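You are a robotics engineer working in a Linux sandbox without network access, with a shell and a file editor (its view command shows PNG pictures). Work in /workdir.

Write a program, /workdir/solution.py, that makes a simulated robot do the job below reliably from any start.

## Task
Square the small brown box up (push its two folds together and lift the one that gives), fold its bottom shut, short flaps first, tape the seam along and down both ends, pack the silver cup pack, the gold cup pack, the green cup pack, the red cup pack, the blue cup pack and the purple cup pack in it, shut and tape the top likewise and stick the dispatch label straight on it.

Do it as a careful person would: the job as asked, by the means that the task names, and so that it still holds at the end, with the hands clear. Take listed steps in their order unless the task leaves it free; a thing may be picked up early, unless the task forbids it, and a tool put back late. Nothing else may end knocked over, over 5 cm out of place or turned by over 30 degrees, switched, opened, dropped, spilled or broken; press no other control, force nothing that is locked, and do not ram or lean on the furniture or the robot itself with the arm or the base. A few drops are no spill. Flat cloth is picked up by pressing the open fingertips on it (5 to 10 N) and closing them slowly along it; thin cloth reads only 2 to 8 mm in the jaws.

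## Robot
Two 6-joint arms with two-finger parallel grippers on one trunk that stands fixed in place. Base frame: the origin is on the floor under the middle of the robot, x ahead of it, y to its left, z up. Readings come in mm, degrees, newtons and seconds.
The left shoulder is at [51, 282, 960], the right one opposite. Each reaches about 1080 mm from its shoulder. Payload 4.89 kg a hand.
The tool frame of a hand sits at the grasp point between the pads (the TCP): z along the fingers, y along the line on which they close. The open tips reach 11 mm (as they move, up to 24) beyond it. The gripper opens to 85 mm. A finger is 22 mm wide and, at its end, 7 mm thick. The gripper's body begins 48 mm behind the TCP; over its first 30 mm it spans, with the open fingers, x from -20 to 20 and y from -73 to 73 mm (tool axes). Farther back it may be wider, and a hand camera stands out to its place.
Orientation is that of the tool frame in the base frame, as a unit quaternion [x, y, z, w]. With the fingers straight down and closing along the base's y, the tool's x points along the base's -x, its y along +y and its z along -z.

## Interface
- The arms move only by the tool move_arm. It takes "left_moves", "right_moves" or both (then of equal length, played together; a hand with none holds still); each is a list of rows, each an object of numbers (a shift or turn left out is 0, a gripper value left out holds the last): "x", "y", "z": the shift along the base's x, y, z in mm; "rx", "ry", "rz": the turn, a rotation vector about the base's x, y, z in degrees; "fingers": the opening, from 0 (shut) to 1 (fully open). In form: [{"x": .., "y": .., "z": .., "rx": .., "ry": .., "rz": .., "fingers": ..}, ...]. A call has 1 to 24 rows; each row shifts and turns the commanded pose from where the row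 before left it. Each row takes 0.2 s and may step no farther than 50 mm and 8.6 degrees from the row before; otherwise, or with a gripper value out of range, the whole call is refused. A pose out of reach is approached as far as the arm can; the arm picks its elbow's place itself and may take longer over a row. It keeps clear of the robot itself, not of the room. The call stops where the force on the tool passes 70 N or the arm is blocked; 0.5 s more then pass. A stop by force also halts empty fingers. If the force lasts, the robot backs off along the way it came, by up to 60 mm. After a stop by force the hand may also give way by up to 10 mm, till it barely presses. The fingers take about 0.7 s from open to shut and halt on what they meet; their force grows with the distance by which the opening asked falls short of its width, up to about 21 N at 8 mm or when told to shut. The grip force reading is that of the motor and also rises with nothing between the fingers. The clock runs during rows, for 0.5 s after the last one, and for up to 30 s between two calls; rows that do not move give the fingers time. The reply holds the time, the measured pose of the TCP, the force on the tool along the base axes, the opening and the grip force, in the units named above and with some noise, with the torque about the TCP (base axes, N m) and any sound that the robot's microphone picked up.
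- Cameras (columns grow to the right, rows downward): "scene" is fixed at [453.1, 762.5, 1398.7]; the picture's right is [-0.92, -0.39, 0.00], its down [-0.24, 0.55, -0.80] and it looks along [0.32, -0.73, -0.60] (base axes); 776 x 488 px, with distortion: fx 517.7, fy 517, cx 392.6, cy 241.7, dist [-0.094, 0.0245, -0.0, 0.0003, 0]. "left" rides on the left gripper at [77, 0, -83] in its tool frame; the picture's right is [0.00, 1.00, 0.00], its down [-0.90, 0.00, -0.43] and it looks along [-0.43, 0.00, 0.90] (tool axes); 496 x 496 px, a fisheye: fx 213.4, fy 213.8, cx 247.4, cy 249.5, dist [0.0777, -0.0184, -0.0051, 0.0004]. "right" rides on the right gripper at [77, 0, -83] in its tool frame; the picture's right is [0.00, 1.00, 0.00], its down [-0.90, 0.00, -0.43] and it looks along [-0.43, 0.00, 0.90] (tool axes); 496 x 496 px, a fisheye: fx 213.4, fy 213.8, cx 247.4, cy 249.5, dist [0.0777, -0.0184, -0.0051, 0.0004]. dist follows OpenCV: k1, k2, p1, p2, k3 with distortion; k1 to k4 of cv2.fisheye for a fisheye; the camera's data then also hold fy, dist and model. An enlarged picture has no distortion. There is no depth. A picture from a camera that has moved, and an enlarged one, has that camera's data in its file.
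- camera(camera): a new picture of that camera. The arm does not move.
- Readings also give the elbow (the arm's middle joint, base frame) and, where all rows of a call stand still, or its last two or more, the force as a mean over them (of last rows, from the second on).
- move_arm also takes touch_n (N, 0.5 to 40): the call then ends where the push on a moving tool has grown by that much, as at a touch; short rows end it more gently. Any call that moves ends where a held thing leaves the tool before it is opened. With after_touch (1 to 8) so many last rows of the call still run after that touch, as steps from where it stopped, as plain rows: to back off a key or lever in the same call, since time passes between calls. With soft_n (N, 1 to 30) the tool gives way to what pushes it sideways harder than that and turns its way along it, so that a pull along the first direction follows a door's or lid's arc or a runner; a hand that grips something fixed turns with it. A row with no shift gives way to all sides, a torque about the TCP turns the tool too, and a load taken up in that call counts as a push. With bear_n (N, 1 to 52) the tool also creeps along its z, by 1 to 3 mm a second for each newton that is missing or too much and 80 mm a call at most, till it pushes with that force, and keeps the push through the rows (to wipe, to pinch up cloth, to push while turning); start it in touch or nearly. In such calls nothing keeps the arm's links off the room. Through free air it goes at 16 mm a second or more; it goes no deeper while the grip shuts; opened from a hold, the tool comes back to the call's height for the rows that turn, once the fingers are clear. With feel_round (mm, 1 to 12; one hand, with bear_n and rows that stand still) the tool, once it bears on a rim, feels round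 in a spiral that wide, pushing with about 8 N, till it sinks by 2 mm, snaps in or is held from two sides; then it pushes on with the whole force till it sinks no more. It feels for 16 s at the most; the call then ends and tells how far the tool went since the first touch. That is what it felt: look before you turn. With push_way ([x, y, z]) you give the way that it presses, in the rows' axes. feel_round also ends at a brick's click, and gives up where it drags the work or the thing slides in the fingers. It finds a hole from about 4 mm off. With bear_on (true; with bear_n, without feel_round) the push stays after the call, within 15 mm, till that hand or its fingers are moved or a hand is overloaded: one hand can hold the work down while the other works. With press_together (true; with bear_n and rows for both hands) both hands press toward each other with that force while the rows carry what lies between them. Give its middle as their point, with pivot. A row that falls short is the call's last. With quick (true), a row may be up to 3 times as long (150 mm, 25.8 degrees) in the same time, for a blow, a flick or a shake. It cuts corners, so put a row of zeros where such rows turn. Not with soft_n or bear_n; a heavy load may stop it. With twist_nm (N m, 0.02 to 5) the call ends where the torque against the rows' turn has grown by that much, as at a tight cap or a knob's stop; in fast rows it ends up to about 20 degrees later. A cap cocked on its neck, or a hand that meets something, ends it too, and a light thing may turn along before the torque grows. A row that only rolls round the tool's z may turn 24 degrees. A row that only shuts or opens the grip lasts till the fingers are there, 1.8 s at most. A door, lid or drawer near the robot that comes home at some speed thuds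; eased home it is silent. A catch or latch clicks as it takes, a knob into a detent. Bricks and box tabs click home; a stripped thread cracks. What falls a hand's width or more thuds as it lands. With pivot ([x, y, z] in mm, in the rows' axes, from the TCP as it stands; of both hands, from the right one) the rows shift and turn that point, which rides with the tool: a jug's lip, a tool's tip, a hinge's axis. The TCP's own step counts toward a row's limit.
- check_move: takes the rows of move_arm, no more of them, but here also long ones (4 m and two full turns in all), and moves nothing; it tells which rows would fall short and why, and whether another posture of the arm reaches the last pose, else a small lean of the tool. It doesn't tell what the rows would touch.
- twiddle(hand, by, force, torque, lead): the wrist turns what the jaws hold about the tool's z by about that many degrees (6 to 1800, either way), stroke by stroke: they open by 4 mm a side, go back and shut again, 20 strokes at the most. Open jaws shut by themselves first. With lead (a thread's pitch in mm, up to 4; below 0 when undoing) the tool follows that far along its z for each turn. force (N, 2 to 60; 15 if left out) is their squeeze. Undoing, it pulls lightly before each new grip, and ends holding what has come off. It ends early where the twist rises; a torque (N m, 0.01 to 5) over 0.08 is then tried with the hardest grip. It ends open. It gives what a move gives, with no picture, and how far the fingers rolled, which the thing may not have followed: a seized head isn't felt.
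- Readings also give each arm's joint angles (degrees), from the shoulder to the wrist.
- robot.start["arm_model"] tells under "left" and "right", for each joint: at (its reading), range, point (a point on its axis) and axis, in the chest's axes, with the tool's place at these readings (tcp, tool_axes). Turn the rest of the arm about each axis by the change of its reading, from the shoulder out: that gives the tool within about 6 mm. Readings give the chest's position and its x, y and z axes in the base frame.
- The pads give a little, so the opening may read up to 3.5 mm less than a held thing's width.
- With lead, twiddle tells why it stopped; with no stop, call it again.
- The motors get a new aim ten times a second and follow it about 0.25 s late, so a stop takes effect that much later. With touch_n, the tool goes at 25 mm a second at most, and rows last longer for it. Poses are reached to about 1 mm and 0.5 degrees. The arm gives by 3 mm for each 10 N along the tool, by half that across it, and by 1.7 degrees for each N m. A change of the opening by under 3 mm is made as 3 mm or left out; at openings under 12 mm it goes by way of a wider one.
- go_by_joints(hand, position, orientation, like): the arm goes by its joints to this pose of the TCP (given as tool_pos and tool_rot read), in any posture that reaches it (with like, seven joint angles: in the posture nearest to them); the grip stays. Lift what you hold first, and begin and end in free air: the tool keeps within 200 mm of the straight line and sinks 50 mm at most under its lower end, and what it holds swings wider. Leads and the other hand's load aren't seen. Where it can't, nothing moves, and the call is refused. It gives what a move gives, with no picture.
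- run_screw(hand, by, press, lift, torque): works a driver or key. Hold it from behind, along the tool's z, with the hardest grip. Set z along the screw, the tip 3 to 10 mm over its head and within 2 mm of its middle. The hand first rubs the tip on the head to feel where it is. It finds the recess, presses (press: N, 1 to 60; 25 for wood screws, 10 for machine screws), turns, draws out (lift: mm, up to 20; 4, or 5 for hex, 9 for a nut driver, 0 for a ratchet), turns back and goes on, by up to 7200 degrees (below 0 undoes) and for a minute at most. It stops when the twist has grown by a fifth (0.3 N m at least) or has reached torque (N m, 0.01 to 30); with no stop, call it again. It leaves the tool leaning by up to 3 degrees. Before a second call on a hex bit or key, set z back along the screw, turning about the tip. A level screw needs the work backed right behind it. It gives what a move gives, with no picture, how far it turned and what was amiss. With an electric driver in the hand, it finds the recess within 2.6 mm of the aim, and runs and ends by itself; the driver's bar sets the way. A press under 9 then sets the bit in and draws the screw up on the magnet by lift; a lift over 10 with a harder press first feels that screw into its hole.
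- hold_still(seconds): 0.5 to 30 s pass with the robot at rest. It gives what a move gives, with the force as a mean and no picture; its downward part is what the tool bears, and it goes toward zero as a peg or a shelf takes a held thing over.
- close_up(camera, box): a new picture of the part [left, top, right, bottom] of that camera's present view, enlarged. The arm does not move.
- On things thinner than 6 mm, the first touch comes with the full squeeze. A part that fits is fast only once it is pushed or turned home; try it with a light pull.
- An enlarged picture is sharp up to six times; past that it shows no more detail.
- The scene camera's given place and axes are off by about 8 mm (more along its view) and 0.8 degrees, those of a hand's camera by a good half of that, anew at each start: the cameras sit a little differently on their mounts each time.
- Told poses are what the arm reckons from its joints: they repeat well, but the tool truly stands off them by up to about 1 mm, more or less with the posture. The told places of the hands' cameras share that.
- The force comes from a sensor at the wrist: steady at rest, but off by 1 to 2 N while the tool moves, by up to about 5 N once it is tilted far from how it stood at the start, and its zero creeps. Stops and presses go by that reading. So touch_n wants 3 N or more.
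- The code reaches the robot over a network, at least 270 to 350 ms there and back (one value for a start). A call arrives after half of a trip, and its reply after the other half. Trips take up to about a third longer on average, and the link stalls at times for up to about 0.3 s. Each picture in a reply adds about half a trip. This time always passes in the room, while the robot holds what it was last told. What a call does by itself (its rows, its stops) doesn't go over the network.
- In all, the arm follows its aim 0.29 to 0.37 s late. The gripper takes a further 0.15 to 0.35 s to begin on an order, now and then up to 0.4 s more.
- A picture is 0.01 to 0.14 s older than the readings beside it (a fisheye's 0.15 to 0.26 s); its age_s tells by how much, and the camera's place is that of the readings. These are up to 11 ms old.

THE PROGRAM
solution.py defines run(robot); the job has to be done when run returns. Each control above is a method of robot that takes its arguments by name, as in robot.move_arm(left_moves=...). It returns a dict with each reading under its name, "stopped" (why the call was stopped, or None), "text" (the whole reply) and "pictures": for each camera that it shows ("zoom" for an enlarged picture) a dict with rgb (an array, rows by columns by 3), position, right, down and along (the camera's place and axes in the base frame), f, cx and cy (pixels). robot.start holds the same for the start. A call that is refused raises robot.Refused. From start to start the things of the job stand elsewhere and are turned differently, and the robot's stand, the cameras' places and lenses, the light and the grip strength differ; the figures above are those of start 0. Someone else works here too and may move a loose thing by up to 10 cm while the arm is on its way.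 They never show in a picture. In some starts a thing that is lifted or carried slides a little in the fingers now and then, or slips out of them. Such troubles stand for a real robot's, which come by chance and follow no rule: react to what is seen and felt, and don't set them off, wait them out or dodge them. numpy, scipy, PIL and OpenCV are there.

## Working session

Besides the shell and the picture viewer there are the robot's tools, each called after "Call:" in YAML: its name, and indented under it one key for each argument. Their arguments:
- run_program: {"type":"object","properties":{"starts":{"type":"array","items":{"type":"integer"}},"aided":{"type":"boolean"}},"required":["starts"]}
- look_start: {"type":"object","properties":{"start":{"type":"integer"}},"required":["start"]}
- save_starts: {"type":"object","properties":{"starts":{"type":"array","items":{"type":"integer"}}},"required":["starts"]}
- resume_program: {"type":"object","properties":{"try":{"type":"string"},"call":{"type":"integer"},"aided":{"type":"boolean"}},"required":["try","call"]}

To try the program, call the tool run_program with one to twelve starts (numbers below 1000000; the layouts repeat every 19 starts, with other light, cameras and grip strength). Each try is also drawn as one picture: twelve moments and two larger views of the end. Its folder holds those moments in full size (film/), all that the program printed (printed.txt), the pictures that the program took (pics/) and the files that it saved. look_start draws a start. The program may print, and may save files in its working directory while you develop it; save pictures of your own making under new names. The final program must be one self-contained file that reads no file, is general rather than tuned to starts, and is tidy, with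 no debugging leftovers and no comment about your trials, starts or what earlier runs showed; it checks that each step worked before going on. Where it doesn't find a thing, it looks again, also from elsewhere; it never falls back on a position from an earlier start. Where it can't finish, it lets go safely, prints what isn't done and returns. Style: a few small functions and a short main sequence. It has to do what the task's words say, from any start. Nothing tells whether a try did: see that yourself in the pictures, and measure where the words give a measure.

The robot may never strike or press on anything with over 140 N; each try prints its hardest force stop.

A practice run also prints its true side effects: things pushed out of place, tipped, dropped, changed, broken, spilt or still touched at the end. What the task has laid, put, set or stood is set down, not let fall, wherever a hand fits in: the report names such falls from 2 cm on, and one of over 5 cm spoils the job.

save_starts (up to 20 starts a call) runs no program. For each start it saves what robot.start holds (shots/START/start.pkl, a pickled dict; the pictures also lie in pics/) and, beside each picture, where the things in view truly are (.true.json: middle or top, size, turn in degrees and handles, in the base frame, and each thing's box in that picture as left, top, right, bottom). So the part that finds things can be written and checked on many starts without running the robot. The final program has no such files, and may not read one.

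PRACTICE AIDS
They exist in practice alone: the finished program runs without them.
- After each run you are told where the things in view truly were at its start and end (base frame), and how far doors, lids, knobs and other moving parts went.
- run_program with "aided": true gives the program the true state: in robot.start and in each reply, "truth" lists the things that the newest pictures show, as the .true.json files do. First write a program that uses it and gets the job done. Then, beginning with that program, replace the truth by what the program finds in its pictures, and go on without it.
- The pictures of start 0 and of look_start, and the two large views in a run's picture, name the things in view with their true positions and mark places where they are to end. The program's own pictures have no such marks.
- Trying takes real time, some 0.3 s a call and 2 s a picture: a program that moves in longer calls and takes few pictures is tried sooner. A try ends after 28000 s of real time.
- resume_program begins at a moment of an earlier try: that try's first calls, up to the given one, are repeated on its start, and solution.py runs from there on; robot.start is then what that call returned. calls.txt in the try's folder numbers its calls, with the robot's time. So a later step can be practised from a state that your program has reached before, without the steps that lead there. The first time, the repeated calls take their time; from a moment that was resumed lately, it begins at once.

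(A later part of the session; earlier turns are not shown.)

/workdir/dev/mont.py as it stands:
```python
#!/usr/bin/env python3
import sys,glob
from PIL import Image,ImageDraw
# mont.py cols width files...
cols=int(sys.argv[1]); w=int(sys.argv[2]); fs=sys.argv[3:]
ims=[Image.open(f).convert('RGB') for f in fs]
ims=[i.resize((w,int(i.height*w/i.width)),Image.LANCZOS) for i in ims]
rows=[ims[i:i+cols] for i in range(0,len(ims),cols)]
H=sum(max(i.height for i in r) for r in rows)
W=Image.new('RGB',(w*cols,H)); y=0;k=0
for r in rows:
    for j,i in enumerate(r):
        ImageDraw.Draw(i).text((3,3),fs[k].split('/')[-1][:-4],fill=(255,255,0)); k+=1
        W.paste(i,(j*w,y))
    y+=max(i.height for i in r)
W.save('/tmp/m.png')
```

```bash
cd /workdir/dev && sed -n 314,545p d_steps.py
```

```text
def feel(arms, free, guess, force, give):
    """Tells how far beyond the guess the left hand has to go to push with the force; give is in mm per newton."""
    way = unit(guess[0] - free[0])
    arms.move(left=[free], step=6, swing=4)
    arms.rest()
    zero = arms.force("left")
    for farther in range(-3, 19, 3):
        arms.move(left=[shifted(guess, farther * way)], step=4)
        arms.rest()
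        push = (zero - arms.force("left")) @ way
        log("   feel", round(farther, 1), round(push, 1))  # dev
        if push > min(4, 5 - farther / 6):  # weak jaws give way before the push grows further
            farther += give * (force - push)
            arms.move(left=[shifted(guess, farther * way)], step=4)
            return farther
    raise Trouble("the box is not where it was seen")


def roll_tape(arms, box, held):
    """Rolls the tape up the near end, along the seam and down the far end, and cuts it."""
    def at(*stop):
        return roller_at(box, held, *stop)

    def roll(*stops, step=6):
        arms.move(left=[at(*s) for s in stops], step=step, swing=4 if step < 20 else 5)
        note(arms, "roll %s" % (np.round(stops[-1], 1),), ["left"])  # dev

    arms.heard = []
    for force in (7.5, 10):
        near = feel(arms, at(-158, -LEG, 110), at(-137, -LEG, 110), force, 1.4)
        roll((near - 137, -4, 110), (near - 143, 10, 110), (near - 140, 18, 110), step=4)
        if "rip" in arms.heard:
            break
        roll((-160, 18, 110))
    require("rip" in arms.heard, "the tape does not stick")
    top = 9 - feel(arms, at(-122, 21, 108), at(-122, 9, 108), 7.5, 0.7)
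    roll((-100, top, 105))
    beside = tip_at(box.at(-10, -58, CARD), box.hand(-125, -125, 35), 0.0, 11)
    arms.move(right=[raised(arms.aim["right"], 35), raised(beside, 25)], step=12)
    arms.move(right=[raised(beside, -9)], step=4)
    roll((0, top, 80), (120, top, 42), step=12)
    roll((131, top, 38), (142, top, 36), (150, 2, 35), step=4)
    far = 135 - feel(arms, at(151, -14, 35), at(135, -14, 35), 7.5, 1.3)
    low = -LEG + (142 - far)  # the wall swings the roller down by as much as it pushes it out
    roll((far, low, 35))
    handle_seat(arms)  # dev
    arms.heard = []
    for harder in (0, 2, 4):
        roll((far - harder, low, 35), (far + 1 - harder, low, 50), step=3)
        if arms.heard[-1:] == ["snap"]:
            break
    require(arms.heard[-1:] == ["snap"], "the tape is not cut")


def carry_gun(arms, poses, step, swing=5):
    """Tells whether the gun is still in the hand."""
    def lost():
        return arms.width("left") < 10

    return not (lost() or arms.move(left=poses, step=step, swing=swing, lost=lost))


def bring_gun(arms, box, gun):
    """Takes the gripped gun to the near end of the box. Tells how it is held there, or None if it has shifted much."""
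    seat = handle_seat(arms)
    carry_gun(arms, [gun_tipped(gun, GRASP, angle) for angle in (7, 20, 38, 55, 72)], 10, 4)
    note(arms, "tipped", ["left"])  # dev
    over = [roller_at(box, GRASP, *stop) for stop in ((-20, 70, 90, 230), (-100, 85, 100, 90), (-175, 80, 110))]
    for way in [gun_tipped(gun, GRASP, 72, 70), *over], [roller_at(box, GRASP, -175, -LEG, 110)]:
        if not carry_gun(arms, way, 25):
            return None
        slide, swing = (handle_seat(arms, seat) - seat)[:2]
        if not (abs(slide) < 12 and abs(swing) < 6):
            return None
    return slipped(slide, swing)


def lay_gun_over(arms, place):
    """A gun that has slipped out mostly stands on its roll. It is then drawn toward its place and tipped over."""
    arms.home("left")
    gun = look_for(arms, "left", GUN_LOOKS, [HANDLE @ ON_ROLL.T], "red", Place(720, 520, TABLE + 31, 0), (200, 220), 80, 0.75)
    truth(arms, "gun")  # dev
    if gun:
        grasp = gun_hand(gun.origin, gun.R @ ON_ROLL, TOP_GRASP, 0.85)
        goal = Place(*np.minimum(place.origin, (680, 620, np.inf)), place.yaw)
        arms.move(left=[within_reach("left", raised(grasp, 170)), raised(grasp, 60)])
        arms.move(left=[grasp], step=5, touch=10)
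        arms.grip(0, "left")
        note(arms, "on roll gripped", ["left"])  # dev
        carry_gun(arms, [gun_tipped(goal, TOP_GRASP, angle) for angle in (90, 72, 60, 48)], 10, 4)
        note(arms, "laid over", ["left"]); truth(arms, "gun", "scene")  # dev
        arms.grip(0.6, "left")
        arms.move(left=[withdrawn(arms.aim["left"], 80)], step=8)
        truth(arms, "gun", "scene")  # dev


def put_gun_back(arms, box, place, held):
    """From anywhere on its way over the box. The table sets the gun level again if it has swung in the jaws."""
    now = arms.aim["left"]
    end = np.sign((now[0] - box.origin) @ box.u)
    back = [roller_at(box, held, 125 * end, 85, 92 - 8 * end, 100), roller_at(box, held, 0, 65, 90, 245),
            gun_tipped(place, held, 72, 70), gun_tipped(place, held, 72, 45)]
    if (carry_gun(arms, [shifted(now, 35 * end * box.u + 5 * UP)], 12)
            and carry_gun(arms, [roller_at(box, held, 180 * end, 75, 90 - 20 * end)], 15) and carry_gun(arms, back, 25)
            and carry_gun(arms, [gun_tipped(place, held, angle) for angle in (72, 55, 38, 20, 7, 0)], 5, 4)):
        handle_seat(arms)  # dev
        arms.grip(1, "left")
        arms.move(left=[withdrawn(arms.aim["left"], 110)])
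    else:
        arms.grip(1, "left")
        lay_gun_over(arms, place)


def tape_seam(arms, bench):
    """The right hand holds the flaps down meanwhile. A gun that shifts much in the jaws is laid down and taken anew."""
    place = None
    for _ in range(8):
        gun, held = grasp_gun(arms), None
        place = place or gun
        try:
            held = bring_gun(arms, bench.box, gun)
            if held:
                roll_tape(arms, bench.box, held)
        finally:
            put_gun_back(arms, bench.box, place, held or GRASP)
        if held:
            bench.box = find_standing_box(arms, bench.box, CARD, "the tape does not hold the flaps")
            return
    raise Trouble("the tape gun slips in the jaws")


# ---------------------------------------------------------------- turning the box over

def quarter_turn(arms, box, goal, heights, offset):
    """Clamps the long walls between the hands and rolls the box away by a quarter turn.

    heights tell how far it reaches below the middle of its walls, before and after; the hands are offset from there."""
    def clamp(share, gap=-5, lift=0):
        roll, at = 90 * share, box.toward(goal, share)
        middle = vec(*at.origin[:2], TABLE + heights[0] * cos(roll) + heights[1] * sin(roll) + lift)
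        R = at.R @ turn(Y, roll)
        poses = {}
        for side, out in zip(HANDS, (at.n, -at.n)):
            tool = axes(R @ vec(cos(28), 0, -sin(28)) * cos(28) - out * sin(28), out)
            poses[side] = tip_on(middle + R @ offset + out * (HALF_WIDE + CARD + gap), out, tool, 0.5)
        return poses

    start = clamp(0, 25)
    arms.both({h: (vec(*start[h][0][:2], 1000), clamp(0.5)[h][1], 0.5) for h in HANDS}, start)
    arms.both(clamp(0), step=5)
    note(arms, "clamped")  # dev
    arms.both(clamp(0, lift=10), step=5)
    arms.both(*[clamp(s, lift=10) for s in np.linspace(0, 1, 10)[1:]], step=20, swing=5)
    note(arms, "rolled")  # dev
    arms.both(clamp(1, lift=-1), step=3)
    arms.both(clamp(1, 25, -1), step=8)


def turn_over(arms, bench):
    """From standing on its top flaps to standing on its taped bottom."""
    bench.look_at_cups(arms)
    goal = bench.room_for_box(710, 130, UPRIGHT, 0, 32)
    on_end = Place(*bench.box.toward(goal, 0.5).origin, 0)
    quarter_turn(arms, bench.box, on_end, (WALL / 2 + FLAP + 1, HALF_LONG + CARD), vec(-10, 0, 20))
    truth(arms, "box", "scene")  # dev
    quarter_turn(arms, on_end, goal, (HALF_LONG + CARD, WALL / 2 + CARD), vec(-35, 0, 5))
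    arms.both({h: (arms.aim[h][0] + 170 * UP, goal.hand(way, way, 28), 0.5) for h, way in zip(HANDS, (90, -90))})
    bench.box = find_standing_box(arms, goal, FLAP, "the box does not stand on its bottom")


# ---------------------------------------------------------------- packing

# Places (u, n, and the hand's azimuth and least lean) that leave the far third of the box free for its short flap.
SLOTS = ((-16, 0, 360, 10), (12, 51, 270, 15), (12, -51, 90, 15), (-83, 0, 360, 10), (-55, 51, 270, 15), (-55, -51, 90, 15))
CUP_GRIP = CUP_HIGH - 14
OVER_FLAPS = UPRIGHT + FLAP + CUP_GRIP + 30
BESIDE_BOX = (vec(710, -70, OVER_FLAPS), hand(215, 215, 10), 0.9)
RIM_WAY = 260


def cup_grasp(foot, camera, lean, opening=0.9):
    return foot + CUP_GRIP * UP, hand(camera, camera, lean), opening


def over_flaps(pose):
    return within_reach("right", at_height(pose, OVER_FLAPS))


def hand_room(bench, pose, lift=80):
    """The least room round the right hand and wrist, up to 15 mm; less also where they cannot be lifted from there."""
    position, R, opening = pose
    fingers = [block([-11, 0, 11], vec(-1, 1) * (42.5 * opening + out), [z]) for out, z in ((8, 17), (8, -10), (20, -32))]
    knuckles = block([-20, 20], np.linspace(-1, 1, 5) * (62 + 11 * opening), [-48, -78])
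    body = [radius * heading(a) - back * UP for a in range(0, 360, 45) for radius, back in ((52, 85), (44, 130), (44, 170))]
    joint = np.outer((80, 120, 160), axes(R[:, 2], to_shoulder("right", pose) * (1, 1, 0))[:, 0] @ R) - 200 * UP
    points = position + np.vstack([*fingers, knuckles, body, joint, block([60, 100], [-25, 25], [-76, -110])]) @ R.T
    return min(bench.room(points, bench.in_box(position), position).min(), 3 * (points[:, 2].min() - bench.floor(position)),
               15 - 3 * overreach("right", raised(pose, lift)))


def free_way(bench, foot, liked, least):
    """The azimuth and lean of the hand that leave it most room at the pack, near the liked azimuth."""
    return max(product(range(95, 326, 10), (least, 20)),
               key=lambda way: hand_room(bench, cup_grasp(foot, *way)) - abs(way[0] - liked) / 50 - way[1] / 5)


def holds_cup(arms):
    """Fingers that a slip has jolted apart take a moment to settle."""
    for _ in range(3):
        arms.rest()
        if arms.read("right", "grip_force") > 1:
            return True
    return False


def squeeze_cup(arms, width):
    """Gently, for the cups are thin. Tells whether there is a pack between the fingers; if not, they open again."""
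    opening = arms.aim["right"][2]
    arms.grip((width - 6) / 85, "right")
    held = holds_cup(arms)
    note(arms, "cup gripped, force %s" % arms.reply["right_grip_force"], ["right"])  # dev
    if not held:
        arms.grip(opening, "right")
    return held


def carry_cup(arms, poses, step):
    """Tells whether the pack is still in the hand; if not, the fingers open."""
    opening = arms.aim["right"][2]
    lost = arms.move(right=[opened(pose, opening) for pose in poses], step=step, lost=lambda: not holds_cup(arms))
```

```bash
cd /workdir/dev && cat e_main.py c_find.py
```

```text
# ---------------------------------------------------------------- the job

STEPS = (("square the box up", square_up), ("stand it bottom up", stand_up), ("fold the bottom shut", fold_bottom),
         ("tape the bottom", tape_seam), ("turn the box over", turn_over), ("pack the cup packs", pack),
         ("fold the top shut", fold_top), ("tape the top", tape_seam), ("stick the label on", label_box))


def let_go(arms):
    """Lowers what the hands hold till it rests, opens them and takes them away from the work."""
    arms.aim = {h: opened(arms.pose(h), arms.aim[h][2]) for h in HANDS}
    for side in (h for h in HANDS if arms.holds[h]):
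        with suppress(Trouble, arms.robot.Refused):
            arms.move(step=5, touch=5, **{side: [at_height(arms.aim[side], TABLE + 30)]})
        arms.grip(0.8, side)
    with suppress(Trouble, arms.robot.Refused):
        arms.home(*HANDS)


def run(robot):
    arms, todo = Arms(robot), list(STEPS)
    arms.robot = Tap(robot)  # dev
    try:
        bench = resumed(arms, todo) or Bench(arms)  # dev: bench = Bench(arms)
        while todo:
            begin(arms, bench, todo)  # dev
            todo[0][1](arms, bench)
            todo.pop(0)
    except (Trouble, robot.Refused) as trouble:
        log("TROUBLE", trouble); truth(arms, "box", "scene")  # dev
        let_go(arms)
        print(f"Stopped, because {trouble}. Not done: {', '.join(name for name, _ in todo)}.")


# ---------------------------------------------------------------- finding the things

FLAT_AREA, GUN_AREA, LABEL_AREA = Place(750, 200, TABLE, 90), Place(720, 590, TABLE + 29, -10), Place(1000, -120, TABLE + 75, 0)
GUN_LOOKS = [facing(vec(*at), vec(790, 570, TABLE), camera)
             for *at, camera in ((690, 560, 1040, 180), (650, 660, 1080, 200), (720, 460, 1080, 150))]
LABEL_LOOKS = [facing(vec(*at), LABEL_AREA.origin, camera)
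               for *at, camera in ((830, -140, 1000, 180), (780, -220, 1040, 220), (780, -60, 1040, 160))]
CUP_LOOKS = [facing(vec(*at), vec(x, -150, TABLE), camera)
             for *at, x, camera in ((700, -160, 1030, 760, 200), (820, -170, 1020, 900, 180), (740, -200, 1030, 790, 270))]
FLAT_LOOKS = {side: [facing(vec(*at), FLAT_AREA.origin, camera) for *at, camera in looks] for side, looks in (
    ("left", ((740, 300, 1030, 90), (680, 260, 1030, 180), (760, 220, 1030, 270))),
    ("right", ((660, -20, 1020, 120), (620, 20, 1020, 210), (640, 80, 1020, 300))))}


def look_from(arms, side, poses):
    for pose in poses:
        arms.move(**{side: [pose]})
        yield arms.views(side)[0]


def learn_cast(arms, views, points):
    """Takes each camera's colour cast from those of the points that are browner than most, which lie on the card."""
    for side in HANDS:
        own = [v for v in views if v.side == side]
        tints = np.vstack([v.sample(v.tint, v.pixels(v.local(points))).reshape(-1, 2) for v in own])
        brown = tints @ (1, -1)
        more = np.median(tints[brown > np.nanpercentile(brown, 80) - 0.1], 0) - CARD_TINT
        arms.cast[side] = arms.cast[side] + more
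        for view in own:
            view.tint -= more.astype(np.float32)


def calibrate(arms):
    """Sees the flat box from all round with each hand, and so learns how the cameras sit and how they tint."""
    for _ in range(3):
        arms.home(*HANDS)
        views = list(look_from(arms, "right", FLAT_LOOKS["right"]))
        arms.home("right")
        views += look_from(arms, "left", FLAT_LOOKS["left"])
        arms.home("left")
        learn_cast(arms, views, level_grid(FLAT_AREA.origin, (150, 200), 10))
        rough = search(views[4], [FLAT_BOX], "brown", FLAT_AREA.origin, (170, 220), range(50, 131, 5))
        found, share = fit(views, lambda v, q: [v.local(placed(FLAT_BOX, q[0], q[1], TABLE, q[2]),
                                                        q[3:9] if v.side == "left" else q[9:])],
                           (*rough, *[0] * 12), (100, 100, 30) + (4, 4, 4, 0.4, 0.4, 0.4) * 2, "brown")
        log("   calibrated", found, round(share, 2))  # dev
        if share > 0.75:
            break
    require(share > 0.75, "the flat box is not to be seen")
    arms.mount = {"left": found[3:9], "right": found[9:]}


def look_for(arms, side, looks, *how):
    """Locates a thing from the first of the looks that shows it."""
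    return next(filter(None, (locate([view], *how) for view in look_from(arms, side, looks))), None)


def find_thing(arms, side, looks, name, *how):
    place = look_for(arms, side, looks, *how)
    require(place, f"the {name} is not to be seen")
    return place


def find_flat_box(arms):
    return find_thing(arms, "left", [FLAT_LOOKS["left"][1], HOME["left"]], "flat box",
                      [FLAT_BOX], "brown", FLAT_AREA, (170, 220), 40)


def find_gun(arms):
    return find_thing(arms, "left", GUN_LOOKS, "tape gun", [HANDLE, HUB], "red", GUN_AREA, (200, 220), 60)


def find_label(arms):
    return find_thing(arms, "right", LABEL_LOOKS, "label", [LABEL], "white", LABEL_AREA, (130, 170), 50)


def find_box(arms, shape, guess, size, sides=HANDS):
    """Looks from the hands' waiting places and, failing that, from farther off."""
    for back in (0, 70):
        arms.home(*sides, back=back)
        box, seen = locate_box(arms.views(*sides), shape, guess, size)
        truth(arms, "box")  # dev
        if box:
            break
    return box, seen


def find_standing_box(arms, guess, top, trouble, sides=HANDS):
    """The box, which has to reach up to top above its flaps' hinges."""
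    height = guess.origin[2] - TABLE + top
    box, seen = find_box(arms, standing_shape, guess, height, sides)
    require(box and abs(seen - height) < 12, trouble)
    return box


class Bench:
    """Where the things are."""

    def __init__(self, arms):
        calibrate(arms)
        self.gun, self.label = find_gun(arms), find_label(arms)
        self.box, self.wall_angle, self.cups, self.packed, self.strays = None, None, {}, {}, []
        self.look_at_cups(arms)

    def look_at_cups(self, arms):
        """Someone may have moved one since the last look."""
        for height in (0, 50):
            seen = locate_cups(list(look_from(arms, "right", [raised(pose, height) for pose in CUP_LOOKS])), CUP_TINTS)
            self.cups.update(seen)
            if len(seen) == len(CUP_TINTS):
                break
        arms.home("right")

    def things(self):
        """Discs that cover the tape gun, the label's feeder and the cup packs."""
        gun = [(u, 0, 18) for u in (-45, -15, 15, 45)] + [(80, 10, 30), (129, 25, 58), (190, -15, 30), (235, -32, 18)]
        feeder = [(u, n, 38) for u in (-3, 57) for n in (-30, 30)]
        cups = [(*foot[:2], CUP_WIDE / 2) for foot in (*self.cups.values(), *self.packed.values())]
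        strays = [stray.discs([(-8, 0, 27), (12, 0, 29)]) for stray in self.strays]
        return np.vstack([self.gun.discs(gun), self.label.discs(feeder), *cups, *strays])

    def in_box(self, point):
        return self.box.outside(HALF_LONG, HALF_WIDE, point) < 0

    def floor(self, point):
        return BOX_FLOOR if self.in_box(point) else TABLE

    def room(self, points, in_box=False, taken=UP):
        """The level room round points in the open box or beside it, apart from a pack that is taken at that point."""
        walls = self.box.outside(HALF_LONG + 2, HALF_WIDE + 2, points) * (-1 if in_box else 1) - 2
        things = np.min([np.linalg.norm(points[..., :2] - (x, y), axis=-1) - radius for x, y, radius in self.things()
                         if np.linalg.norm(taken[:2] - (x, y)) > 14], 0)
        heights = points[..., 2] - TABLE
        return np.minimum(np.where(heights < WALL + FLAP + 10, walls, 99), np.where(heights < CUP_HIGH + 10, things, 99))

    def room_for_box(self, x, y, z, yaw, margin):
        """That place, or as far to the left of it as the cup packs make it necessary."""
        places = [Place(x, y + shift, z, yaw) for shift in range(0, 61, 5)]
        return max(places, key=lambda place: min(margin, place.gap(HALF_LONG + CARD, HALF_WIDE + CARD, self.things())))
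```

```bash
cd /workdir/dev && ls ../runs | tail -16; grep -n -E "feel|roll|seat|TROUBLE|heard" ../runs/071_start106/log.txt | head -50; python3 pic.py 073_start106; cat pic.py; sed -n 140,165p ../runs/071_start106/calls.txt | cut -c1-200
```

```text
069_start117
070_start111
071_start106
071_start118
071_start119
071_start120
071_start121
071_start122
071_start123
071_start124
071_start125
071_start126
071_start127
071_start128
072_start119
073_start106
48:   seat [ 0.2  0.1 -0.2 -0.3 -0.3] 0.9 grip 20.9 true h[ 0.3 -0.   0.6] c[0.4 0.6 0.6] swing 0.0
50:   seat [ 0.1 -0.5 -0.  -0.2 -1. ] 0.8 grip 20.7 true h[ 1.1 -0.4  2.4] c[1. 0. 0.] swing -1.4
51:   seat [ 0.2 -0.6 -0.4 -0.4 -0.7] 0.82 grip 21.0 true h[ 0.8 -0.7  2.1] c[ 0.8 -0.1 -0.5] swing -1.6
52:   feel -3 2.8
53:   ! #146 move_arm 309.3 heard: rip
54:   feel 0 4.3
55:   ! #149 move_arm 316.1 heard: rip
56:roll [-135.5   18.   110. ] #149 t=316 | l e[ 0.5 -0.7  0.3] F[-1.9,1.6,-3.8] w21.8
57:   feel -3 7.9
58:roll [-100.    12.3  105. ] #155 t=326 | l e[-0.3  0.1  2.1] F[-2.8,1.4,4.3] w21.8
59:   ! #158 move_arm 335.9 heard: snap
60:roll [120.   12.3  42. ] #159 t=341 | l e[ 0.9  0.3 -0.3] F[-1.7,2.5,-1.4] w21.8
61:roll [150   2  35] #160 t=345 | l e[1.1 0.2 0.1] F[-0.6,2.4,-3.2] w21.8
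62:   feel -3 2.4
63:   ! #165 move_arm 351.9 heard: rip
64:   feel 0 3.3
65:   feel 3 4.3
66:roll [127.8 -25.8  35. ] #170 t=358 | l e[2.4 1.1 0.7] F[2.6,4.7,-2.3] w24.1
67:   seat [-1.2 -2.5  0.4  4.8 -1.1] 0.63 grip 20.4 true h[2.4 3.9 4.6] c[ 4.4 -3.8  0.5] swing -2.5
68:   ! #173 move_arm 364.9 heard: rip, snap
69:roll [128.8 -25.8  50. ] #173 t=365 | l e[0.7 0.9 0.8] F[3.2,5.3,-1.5] w25.2
70:   seat [-3.4 -1.2 -0.5 -1.  -0.8] 0.89 grip 20.3 true h[ 4.3 -0.4  2.6] c[3.6 0.4 1.2] swing -0.9
73:TROUBLE the tape does not hold the flaps
151:187_right.png 154:190_right.png 155:191_left.png 162:199_right.png 163:200_left.png 170:207_right.png 171:208_left.png
#!/usr/bin/env python3
"""pic.py RUN call... -> paths of the pictures of these calls"""
import sys,glob,os
def pics(run):
    d=glob.glob(f'/workdir/runs/{run}*')[0]
    calls=[int(l.split()[0]) for l in open(d+'/calls.txt') if l.split()[-1] in('camera','close_up')]
    fs=sorted((f for f in glob.glob(d+'/pics/*.png') if not os.path.basename(f).startswith('000')),key=lambda f:int(os.path.basename(f).split('_')[0]))
    return dict(zip(calls[-len(fs):],fs))
if __name__=='__main__':
    P=pics(sys.argv[1]); print(*([P[int(c)] for c in sys.argv[2:]] or [f'{k}:{os.path.basename(v)}' for k,v in P.items()]))
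140 301.6 s hold_still
141 301.9 s camera
142 303.6 s move_arm
143 305.0 s hold_still
144 306.9 s move_arm
145 308.2 s hold_still
146 309.3 s move_arm
147 310.7 s hold_still
148 312.0 s move_arm
149 316.1 s move_arm
150 317.9 s move_arm
151 319.2 s hold_still
152 320.7 s move_arm
153 322.1 s hold_still
154 323.2 s move_arm
155 325.6 s move_arm
156 328.5 s move_arm
157 331.2 s move_arm
158 335.9 s move_arm
159 340.7 s move_arm
160 344.8 s move_arm
161 346.3 s move_arm
162 347.7 s hold_still
163 349.4 s move_arm
164 350.8 s hold_still
165 351.9 s move_arm
```

```bash
cd /workdir/dev && ls ../runs/073_start106/pics; cat ../runs/073_start106/log.txt | tail -30; for r in ../runs/071_start1* ../runs/069_start1*; do echo $r $(grep -E "^roll \[-100" -B3 $r/log.txt | grep -E "feel|roll \[-100" | sed -E 's/ +/ /g; s/#.*F/F/' | tr '\n' '|'); done
```

```text
187_right.json
187_right.png
190_right.json
190_right.png
191_left.json
191_left.png
199_right.json
199_right.png
200_left.json
200_left.png
207_right.json
207_right.png
208_left.json
208_left.png
start #1 t=318 | l e[ 0.  -0.1  0. ] F[-1.6,1.7,-4.1] w21.8 | r e[0. 0. 0.] F[0.7,-0.6,10.0] w85.8
     T#2 bbf=90 bw=91 fbf=90 lbf=93 ltf=-0 lw=89 | in [706.0, 153.0, 926.0] -143.0 | front [651.0, 226.0, 881.0] -143.0 90
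     T#2 red tape gun [519.0, 11.0, 1066.0] 34.0 91 [[506.0, 4.0, 1160.0]]
z 21 #4 t=322 | l e[-0.4 -0.  -0. ] F[-2.1,2.1,-4.0] w21.8
     T#6 bbf=90 bw=91 fbf=90 lbf=93 ltf=-0 lw=89 rbf=95 | in [706.0, 153.0, 926.0] -143.0 | front [651.0, 226.0, 881.0] -143.0 90
z 18 #8 t=325 | l e[-0.4 -0.1  0.4] F[-1.5,2.0,-3.4] w21.8
z 15 #10 t=327 | l e[-1.  -0.   1.7] F[-1.9,1.2,1.3] w21.8
z 12 #12 t=330 | l e[-0.8  0.4  2.8] F[-2.5,0.7,4.6] w22.6
     T#14 bbf=90 bw=91 fbf=90 lbf=94 lw=89 rbf=95 | in [706.0, 152.0, 926.0] -143.0 | front [651.0, 226.0, 881.0] -143.0 90
z 9 #16 t=333 | l e[-1.   0.6  3.9] F[-2.0,0.1,6.3] w22.6
z 7 #18 t=336 | l e[-0.7  0.6  3.6] F[-2.3,0.0,6.0] w23.3
   ! #19 move_arm 337.6 heard: rip
z 21 #20 t=339 | l e[-0.5 -0.5  0.4] F[-1.7,2.3,-4.6] w21.8
     T#22 bbf=90 bw=91 fbf=90 lbf=94 lw=89 rbf=95 | in [706.0, 153.0, 926.0] -143.0 | front [651.0, 226.0, 881.0] -143.0 90
../runs/071_start106 feel -3 7.9|roll [-100. 12.3 105. ] F[-2.8,1.4,4.3] w21.8|
../runs/071_start118 feel -3 3.7| feel 0 7.0|roll [-100. 8.6 105. ] F[-4.9,-2.4,1.3] w22.1| feel 0 7.3|roll [-100. 8.9 105. ] F[-4.9,-2.9,0.6] w22.1|
../runs/071_start119 feel 0 6.5|roll [-100. 8.3 105. ] F[-1.0,-1.8,3.2] w22.0|
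../runs/071_start120 feel 0 3.9| feel 3 7.0|roll [-100. 5.6 105. ] F[-3.9,-1.1,4.6] w22.4| feel -3 6.0|roll [-100. 11. 105.] F[-4.4,-0.4,4.4] w22.0|
../runs/071_start121 feel 0 5.2|roll [-100. 7.4 105. ] F[-1.8,1.1,2.1] w22.1| feel 0 5.6|roll [-100. 7.7 105. ] F[-1.8,0.4,1.5] w22.1|
../runs/071_start122 feel -3 4.8|roll [-100. 10.1 105. ] F[-1.4,-1.3,1.9] w22.1| feel -3 5.0|roll [-100. 10.2 105. ] F[-2.0,-2.0,3.4] w22.1|
../runs/071_start123 feel -3 4.5|roll [-100. 9.9 105. ] F[2.3,-0.8,4.2] w22.1| feel 0 4.7|roll [-100. 7. 105.] F[2.0,-0.9,3.8] w22.1|
../runs/071_start124 feel 0 6.5|roll [-100. 8.3 105. ] F[2.2,0.5,-1.5] w22.0| feel -3 2.3| feel 0 6.7|roll [-100. 8.4 105. ] F[1.7,0.4,-1.0] w22.0|
../runs/071_start125 feel 0 6.6|roll [-100. 8.4 105. ] F[-0.6,-3.9,-0.5] w22.0| feel 0 5.7|roll [-100. 7.7 105. ] F[0.4,-3.8,-0.1] w22.0|
../runs/071_start126 feel 0 8.1|roll [-100. 9.4 105. ] F[-0.5,0.1,1.5] w22.1| feel 0 5.9|roll [-100. 7.9 105. ] F[-0.5,0.3,3.7] w22.1|
../runs/071_start127 feel -3 5.3|roll [-100. 10.5 105. ] F[-0.3,-2.0,1.1] w22.0| feel -3 5.4|roll [-100. 10.5 105. ] F[-0.8,-2.2,1.1] w22.0|
../runs/071_start128 feel 0 6.9|roll [-100. 8.6 105. ] F[0.0,3.5,2.2] w21.9| feel 0 6.9|roll [-100. 8.6 105. ] F[0.9,3.7,2.0] w21.9|
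../runs/069_start106
../runs/069_start1082 feel 3 6.3|roll [-100. 5.2 105. ] F[-1.0,1.3,2.8] w22.0| feel 0 5.3|roll [-100. 7.5 105. ] F[-1.0,1.6,1.1] w22.0|
../runs/069_start1092 feel 3 6.7|roll [-100. 5.4 105. ] F[-1.7,-0.2,2.1] w22.0| feel 3 7.6|roll [-100. 6.1 105. ] F[-1.6,-0.1,1.9] w22.0|
../runs/069_start1097 feel 0 6.9|roll [-100. 8.6 105. ] F[0.0,-0.4,7.5] w21.9| feel -3 5.8|roll [-100. 10.8 105. ] F[0.8,0.2,8.8] w21.9|
../runs/069_start110 feel -3 6.8|roll [-100. 11.5 105. ] F[-1.8,-1.3,6.7] w22.0| feel -3 5.5|roll [-100. 10.6 105. ] F[-1.1,-1.4,5.1] w22.0|
../runs/069_start111 feel 0 4.2|roll [-100. 6.7 105. ] F[-0.4,-2.3,5.4] w22.0| feel 0 5.9|roll [-100. 7.9 105. ] F[0.8,-1.7,5.4] w22.0|
../runs/069_start112 feel 0 7.1|roll [-100. 8.7 105. ] F[-2.7,-6.6,1.9] w22.0| feel 0 6.8|roll [-100. 8.5 105. ] F[-2.1,-6.4,3.4] w22.0|
../runs/069_start113 feel 0 5.1|roll [-100. 7.3 105. ] F[-0.7,-0.6,-0.1] w22.0| feel 0 5.9|roll [-100. 7.9 105. ] F[0.3,-1.0,1.4] w22.0|
../runs/069_start114 feel -3 6.0|roll [-100. 11. 105.] F[0.0,1.4,2.5] w22.1| feel -3 6.1|roll [-100. 11. 105.] F[-0.3,1.1,2.9] w22.1|
../runs/069_start115 feel 0 5.8|roll [-100. 7.8 105. ] F[-3.3,2.2,2.5] w22.0| feel 0 7.3|roll [-100. 8.9 105. ] F[-3.3,2.2,1.4] w22.0|
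../runs/069_start116 feel 0 4.9|roll [-100. 7.2 105. ] F[-1.0,-2.7,4.7] w22.1| feel 3 7.3|roll [-100. 5.9 105. ] F[-1.3,-2.8,5.6] w22.1|
../runs/069_start117 feel 0 5.7|roll [-100. 7.7 105. ] F[-0.9,1.0,-1.3] w22.0| feel 0 5.6|roll [-100. 7.7 105. ] F[-0.6,1.3,0.1] w22.4|
```

```bash
cd /workdir/dev && sed -n 52,72p ../runs/071_start127/log.txt | cut -c1-150; sed -n 52,72p ../runs/069_start110/log.txt | cut -c1-150; python3 mont.py 3 500 ../runs/073_start106/pics/{190_right,199_right,207_right,191_left,200_left,208_left}.png
```

```text
on roll gripped #144 t=319 | l e[ 0.4 -0.   0.7] F[1.6,-0.6,0.7] w47.2
laid over #146 t=328 | l e[-1.   0.  -1.7] F[1.7,1.7,-3.2] w45.6
     T#147 red tape gun [805.0, 545.0, 810.0] -4.0 49 [[715.0, 539.0, 840.0]]
     T#150 red tape gun [823.0, 501.0, 769.0] 0.0 0 [[730.0, 483.0, 769.0]]
   locate red [730.  482.7   0.1] 1.0
   locate red [729.5 483.5   0.3] 1.0
     T#156 red tape gun [823.0, 501.0, 769.0] 0.0 0 [[730.0, 483.0, 769.0]]
   seat [ 0.2 -0.4 -1.4 -0.2  1.2] 0.87 grip 24.7 true h[ 0.9  0.6 -0.5] c[ 0.5 -0.7 -0.5] swing -0.0
tipped #161 t=356 | l e[ 0.1 -0.3  1. ] F[0.3,-3.0,-0.9] w22.0
   seat [ 0.9  0.8 -0.4 -0.1  1.2] 0.93 grip 25.1 true h[ 0.3 -0.  -1.3] c[ 0.5 -0.3  0.2] swing 0.9
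   seat [ 0.9  0.8 -0.6 -0.   1. ] 0.93 grip 24.7 true h[ 0.6 -0.6 -1.3] c[ 0.7 -0.3  0.4] swing 1.1
   feel -3 1.2
   feel 0 2.7
   ! #175 move_arm 382.4 heard: rip
   feel 3 3.9
   feel 6 3.9
   feel 9 5.1
   ! #182 move_arm 394.4 heard: rip, rip
roll [-127.7   18.   110. ] #182 t=394 | l e[ 0.4  0.2 -0.1] F[0.6,-1.5,-6.1] w22.0
   ! #186 hold_still 400.4 heard: rip
   feel -3 5.3
   seat [ 3.1  1.6  0.5 -0.1 -1. ] 0.89 grip 43.7 true h[ 2.8 -1.2 -1.8] c[ 2.7 -0.2 -0.4] swing 0.8
   feel -3 3.1
   ! #147 move_arm 314.3 heard: rip
   feel 0 4.8
   ! #150 move_arm 320.8 heard: rip
roll [-136.2   18.   110. ] #150 t=321 | l e[ 0.3 -0.1  0.3] F[-0.4,-0.7,-3.1] w22.0
   ! #153 move_arm 325.4 heard: rip
   feel -3 6.8
   ! #156 move_arm 329.9 heard: rip
roll [-100.    11.5  105. ] #156 t=330 | l e[-0.8 -0.2  3.1] F[-1.8,-1.3,6.7] w22.0
   ! #159 move_arm 340.2 heard: rip, rip, rip
   ! #160 move_arm 344.7 heard: rip, rip, rip
roll [120.   11.5  42. ] #160 t=345 | l e[-2.1 -0.9  0.9] F[-2.2,-1.6,1.5] w22.4
   ! #161 move_arm 348.6 heard: rip
roll [150   2  35] #161 t=349 | l e[-0.6  1.2  0.3] F[0.9,0.5,-0.4] w22.0
   ! #164 move_arm 353.3 heard: rip
   feel -3 6.7
   ! #167 move_arm 357.4 heard: rip
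roll [137. -35.  35.] #167 t=357 | l e[1.2 2.7 2.4] F[5.2,4.1,-0.9] w22.8
   seat [ 0.6  3.6  0.7  2.3 -0.5] 0.86 grip 44.4 true h[ 3.3  2.9 -4. ] c[ 3.9 -1.7  1. ] swing 3.0
   ! #170 move_arm 364.0 heard: snap
```

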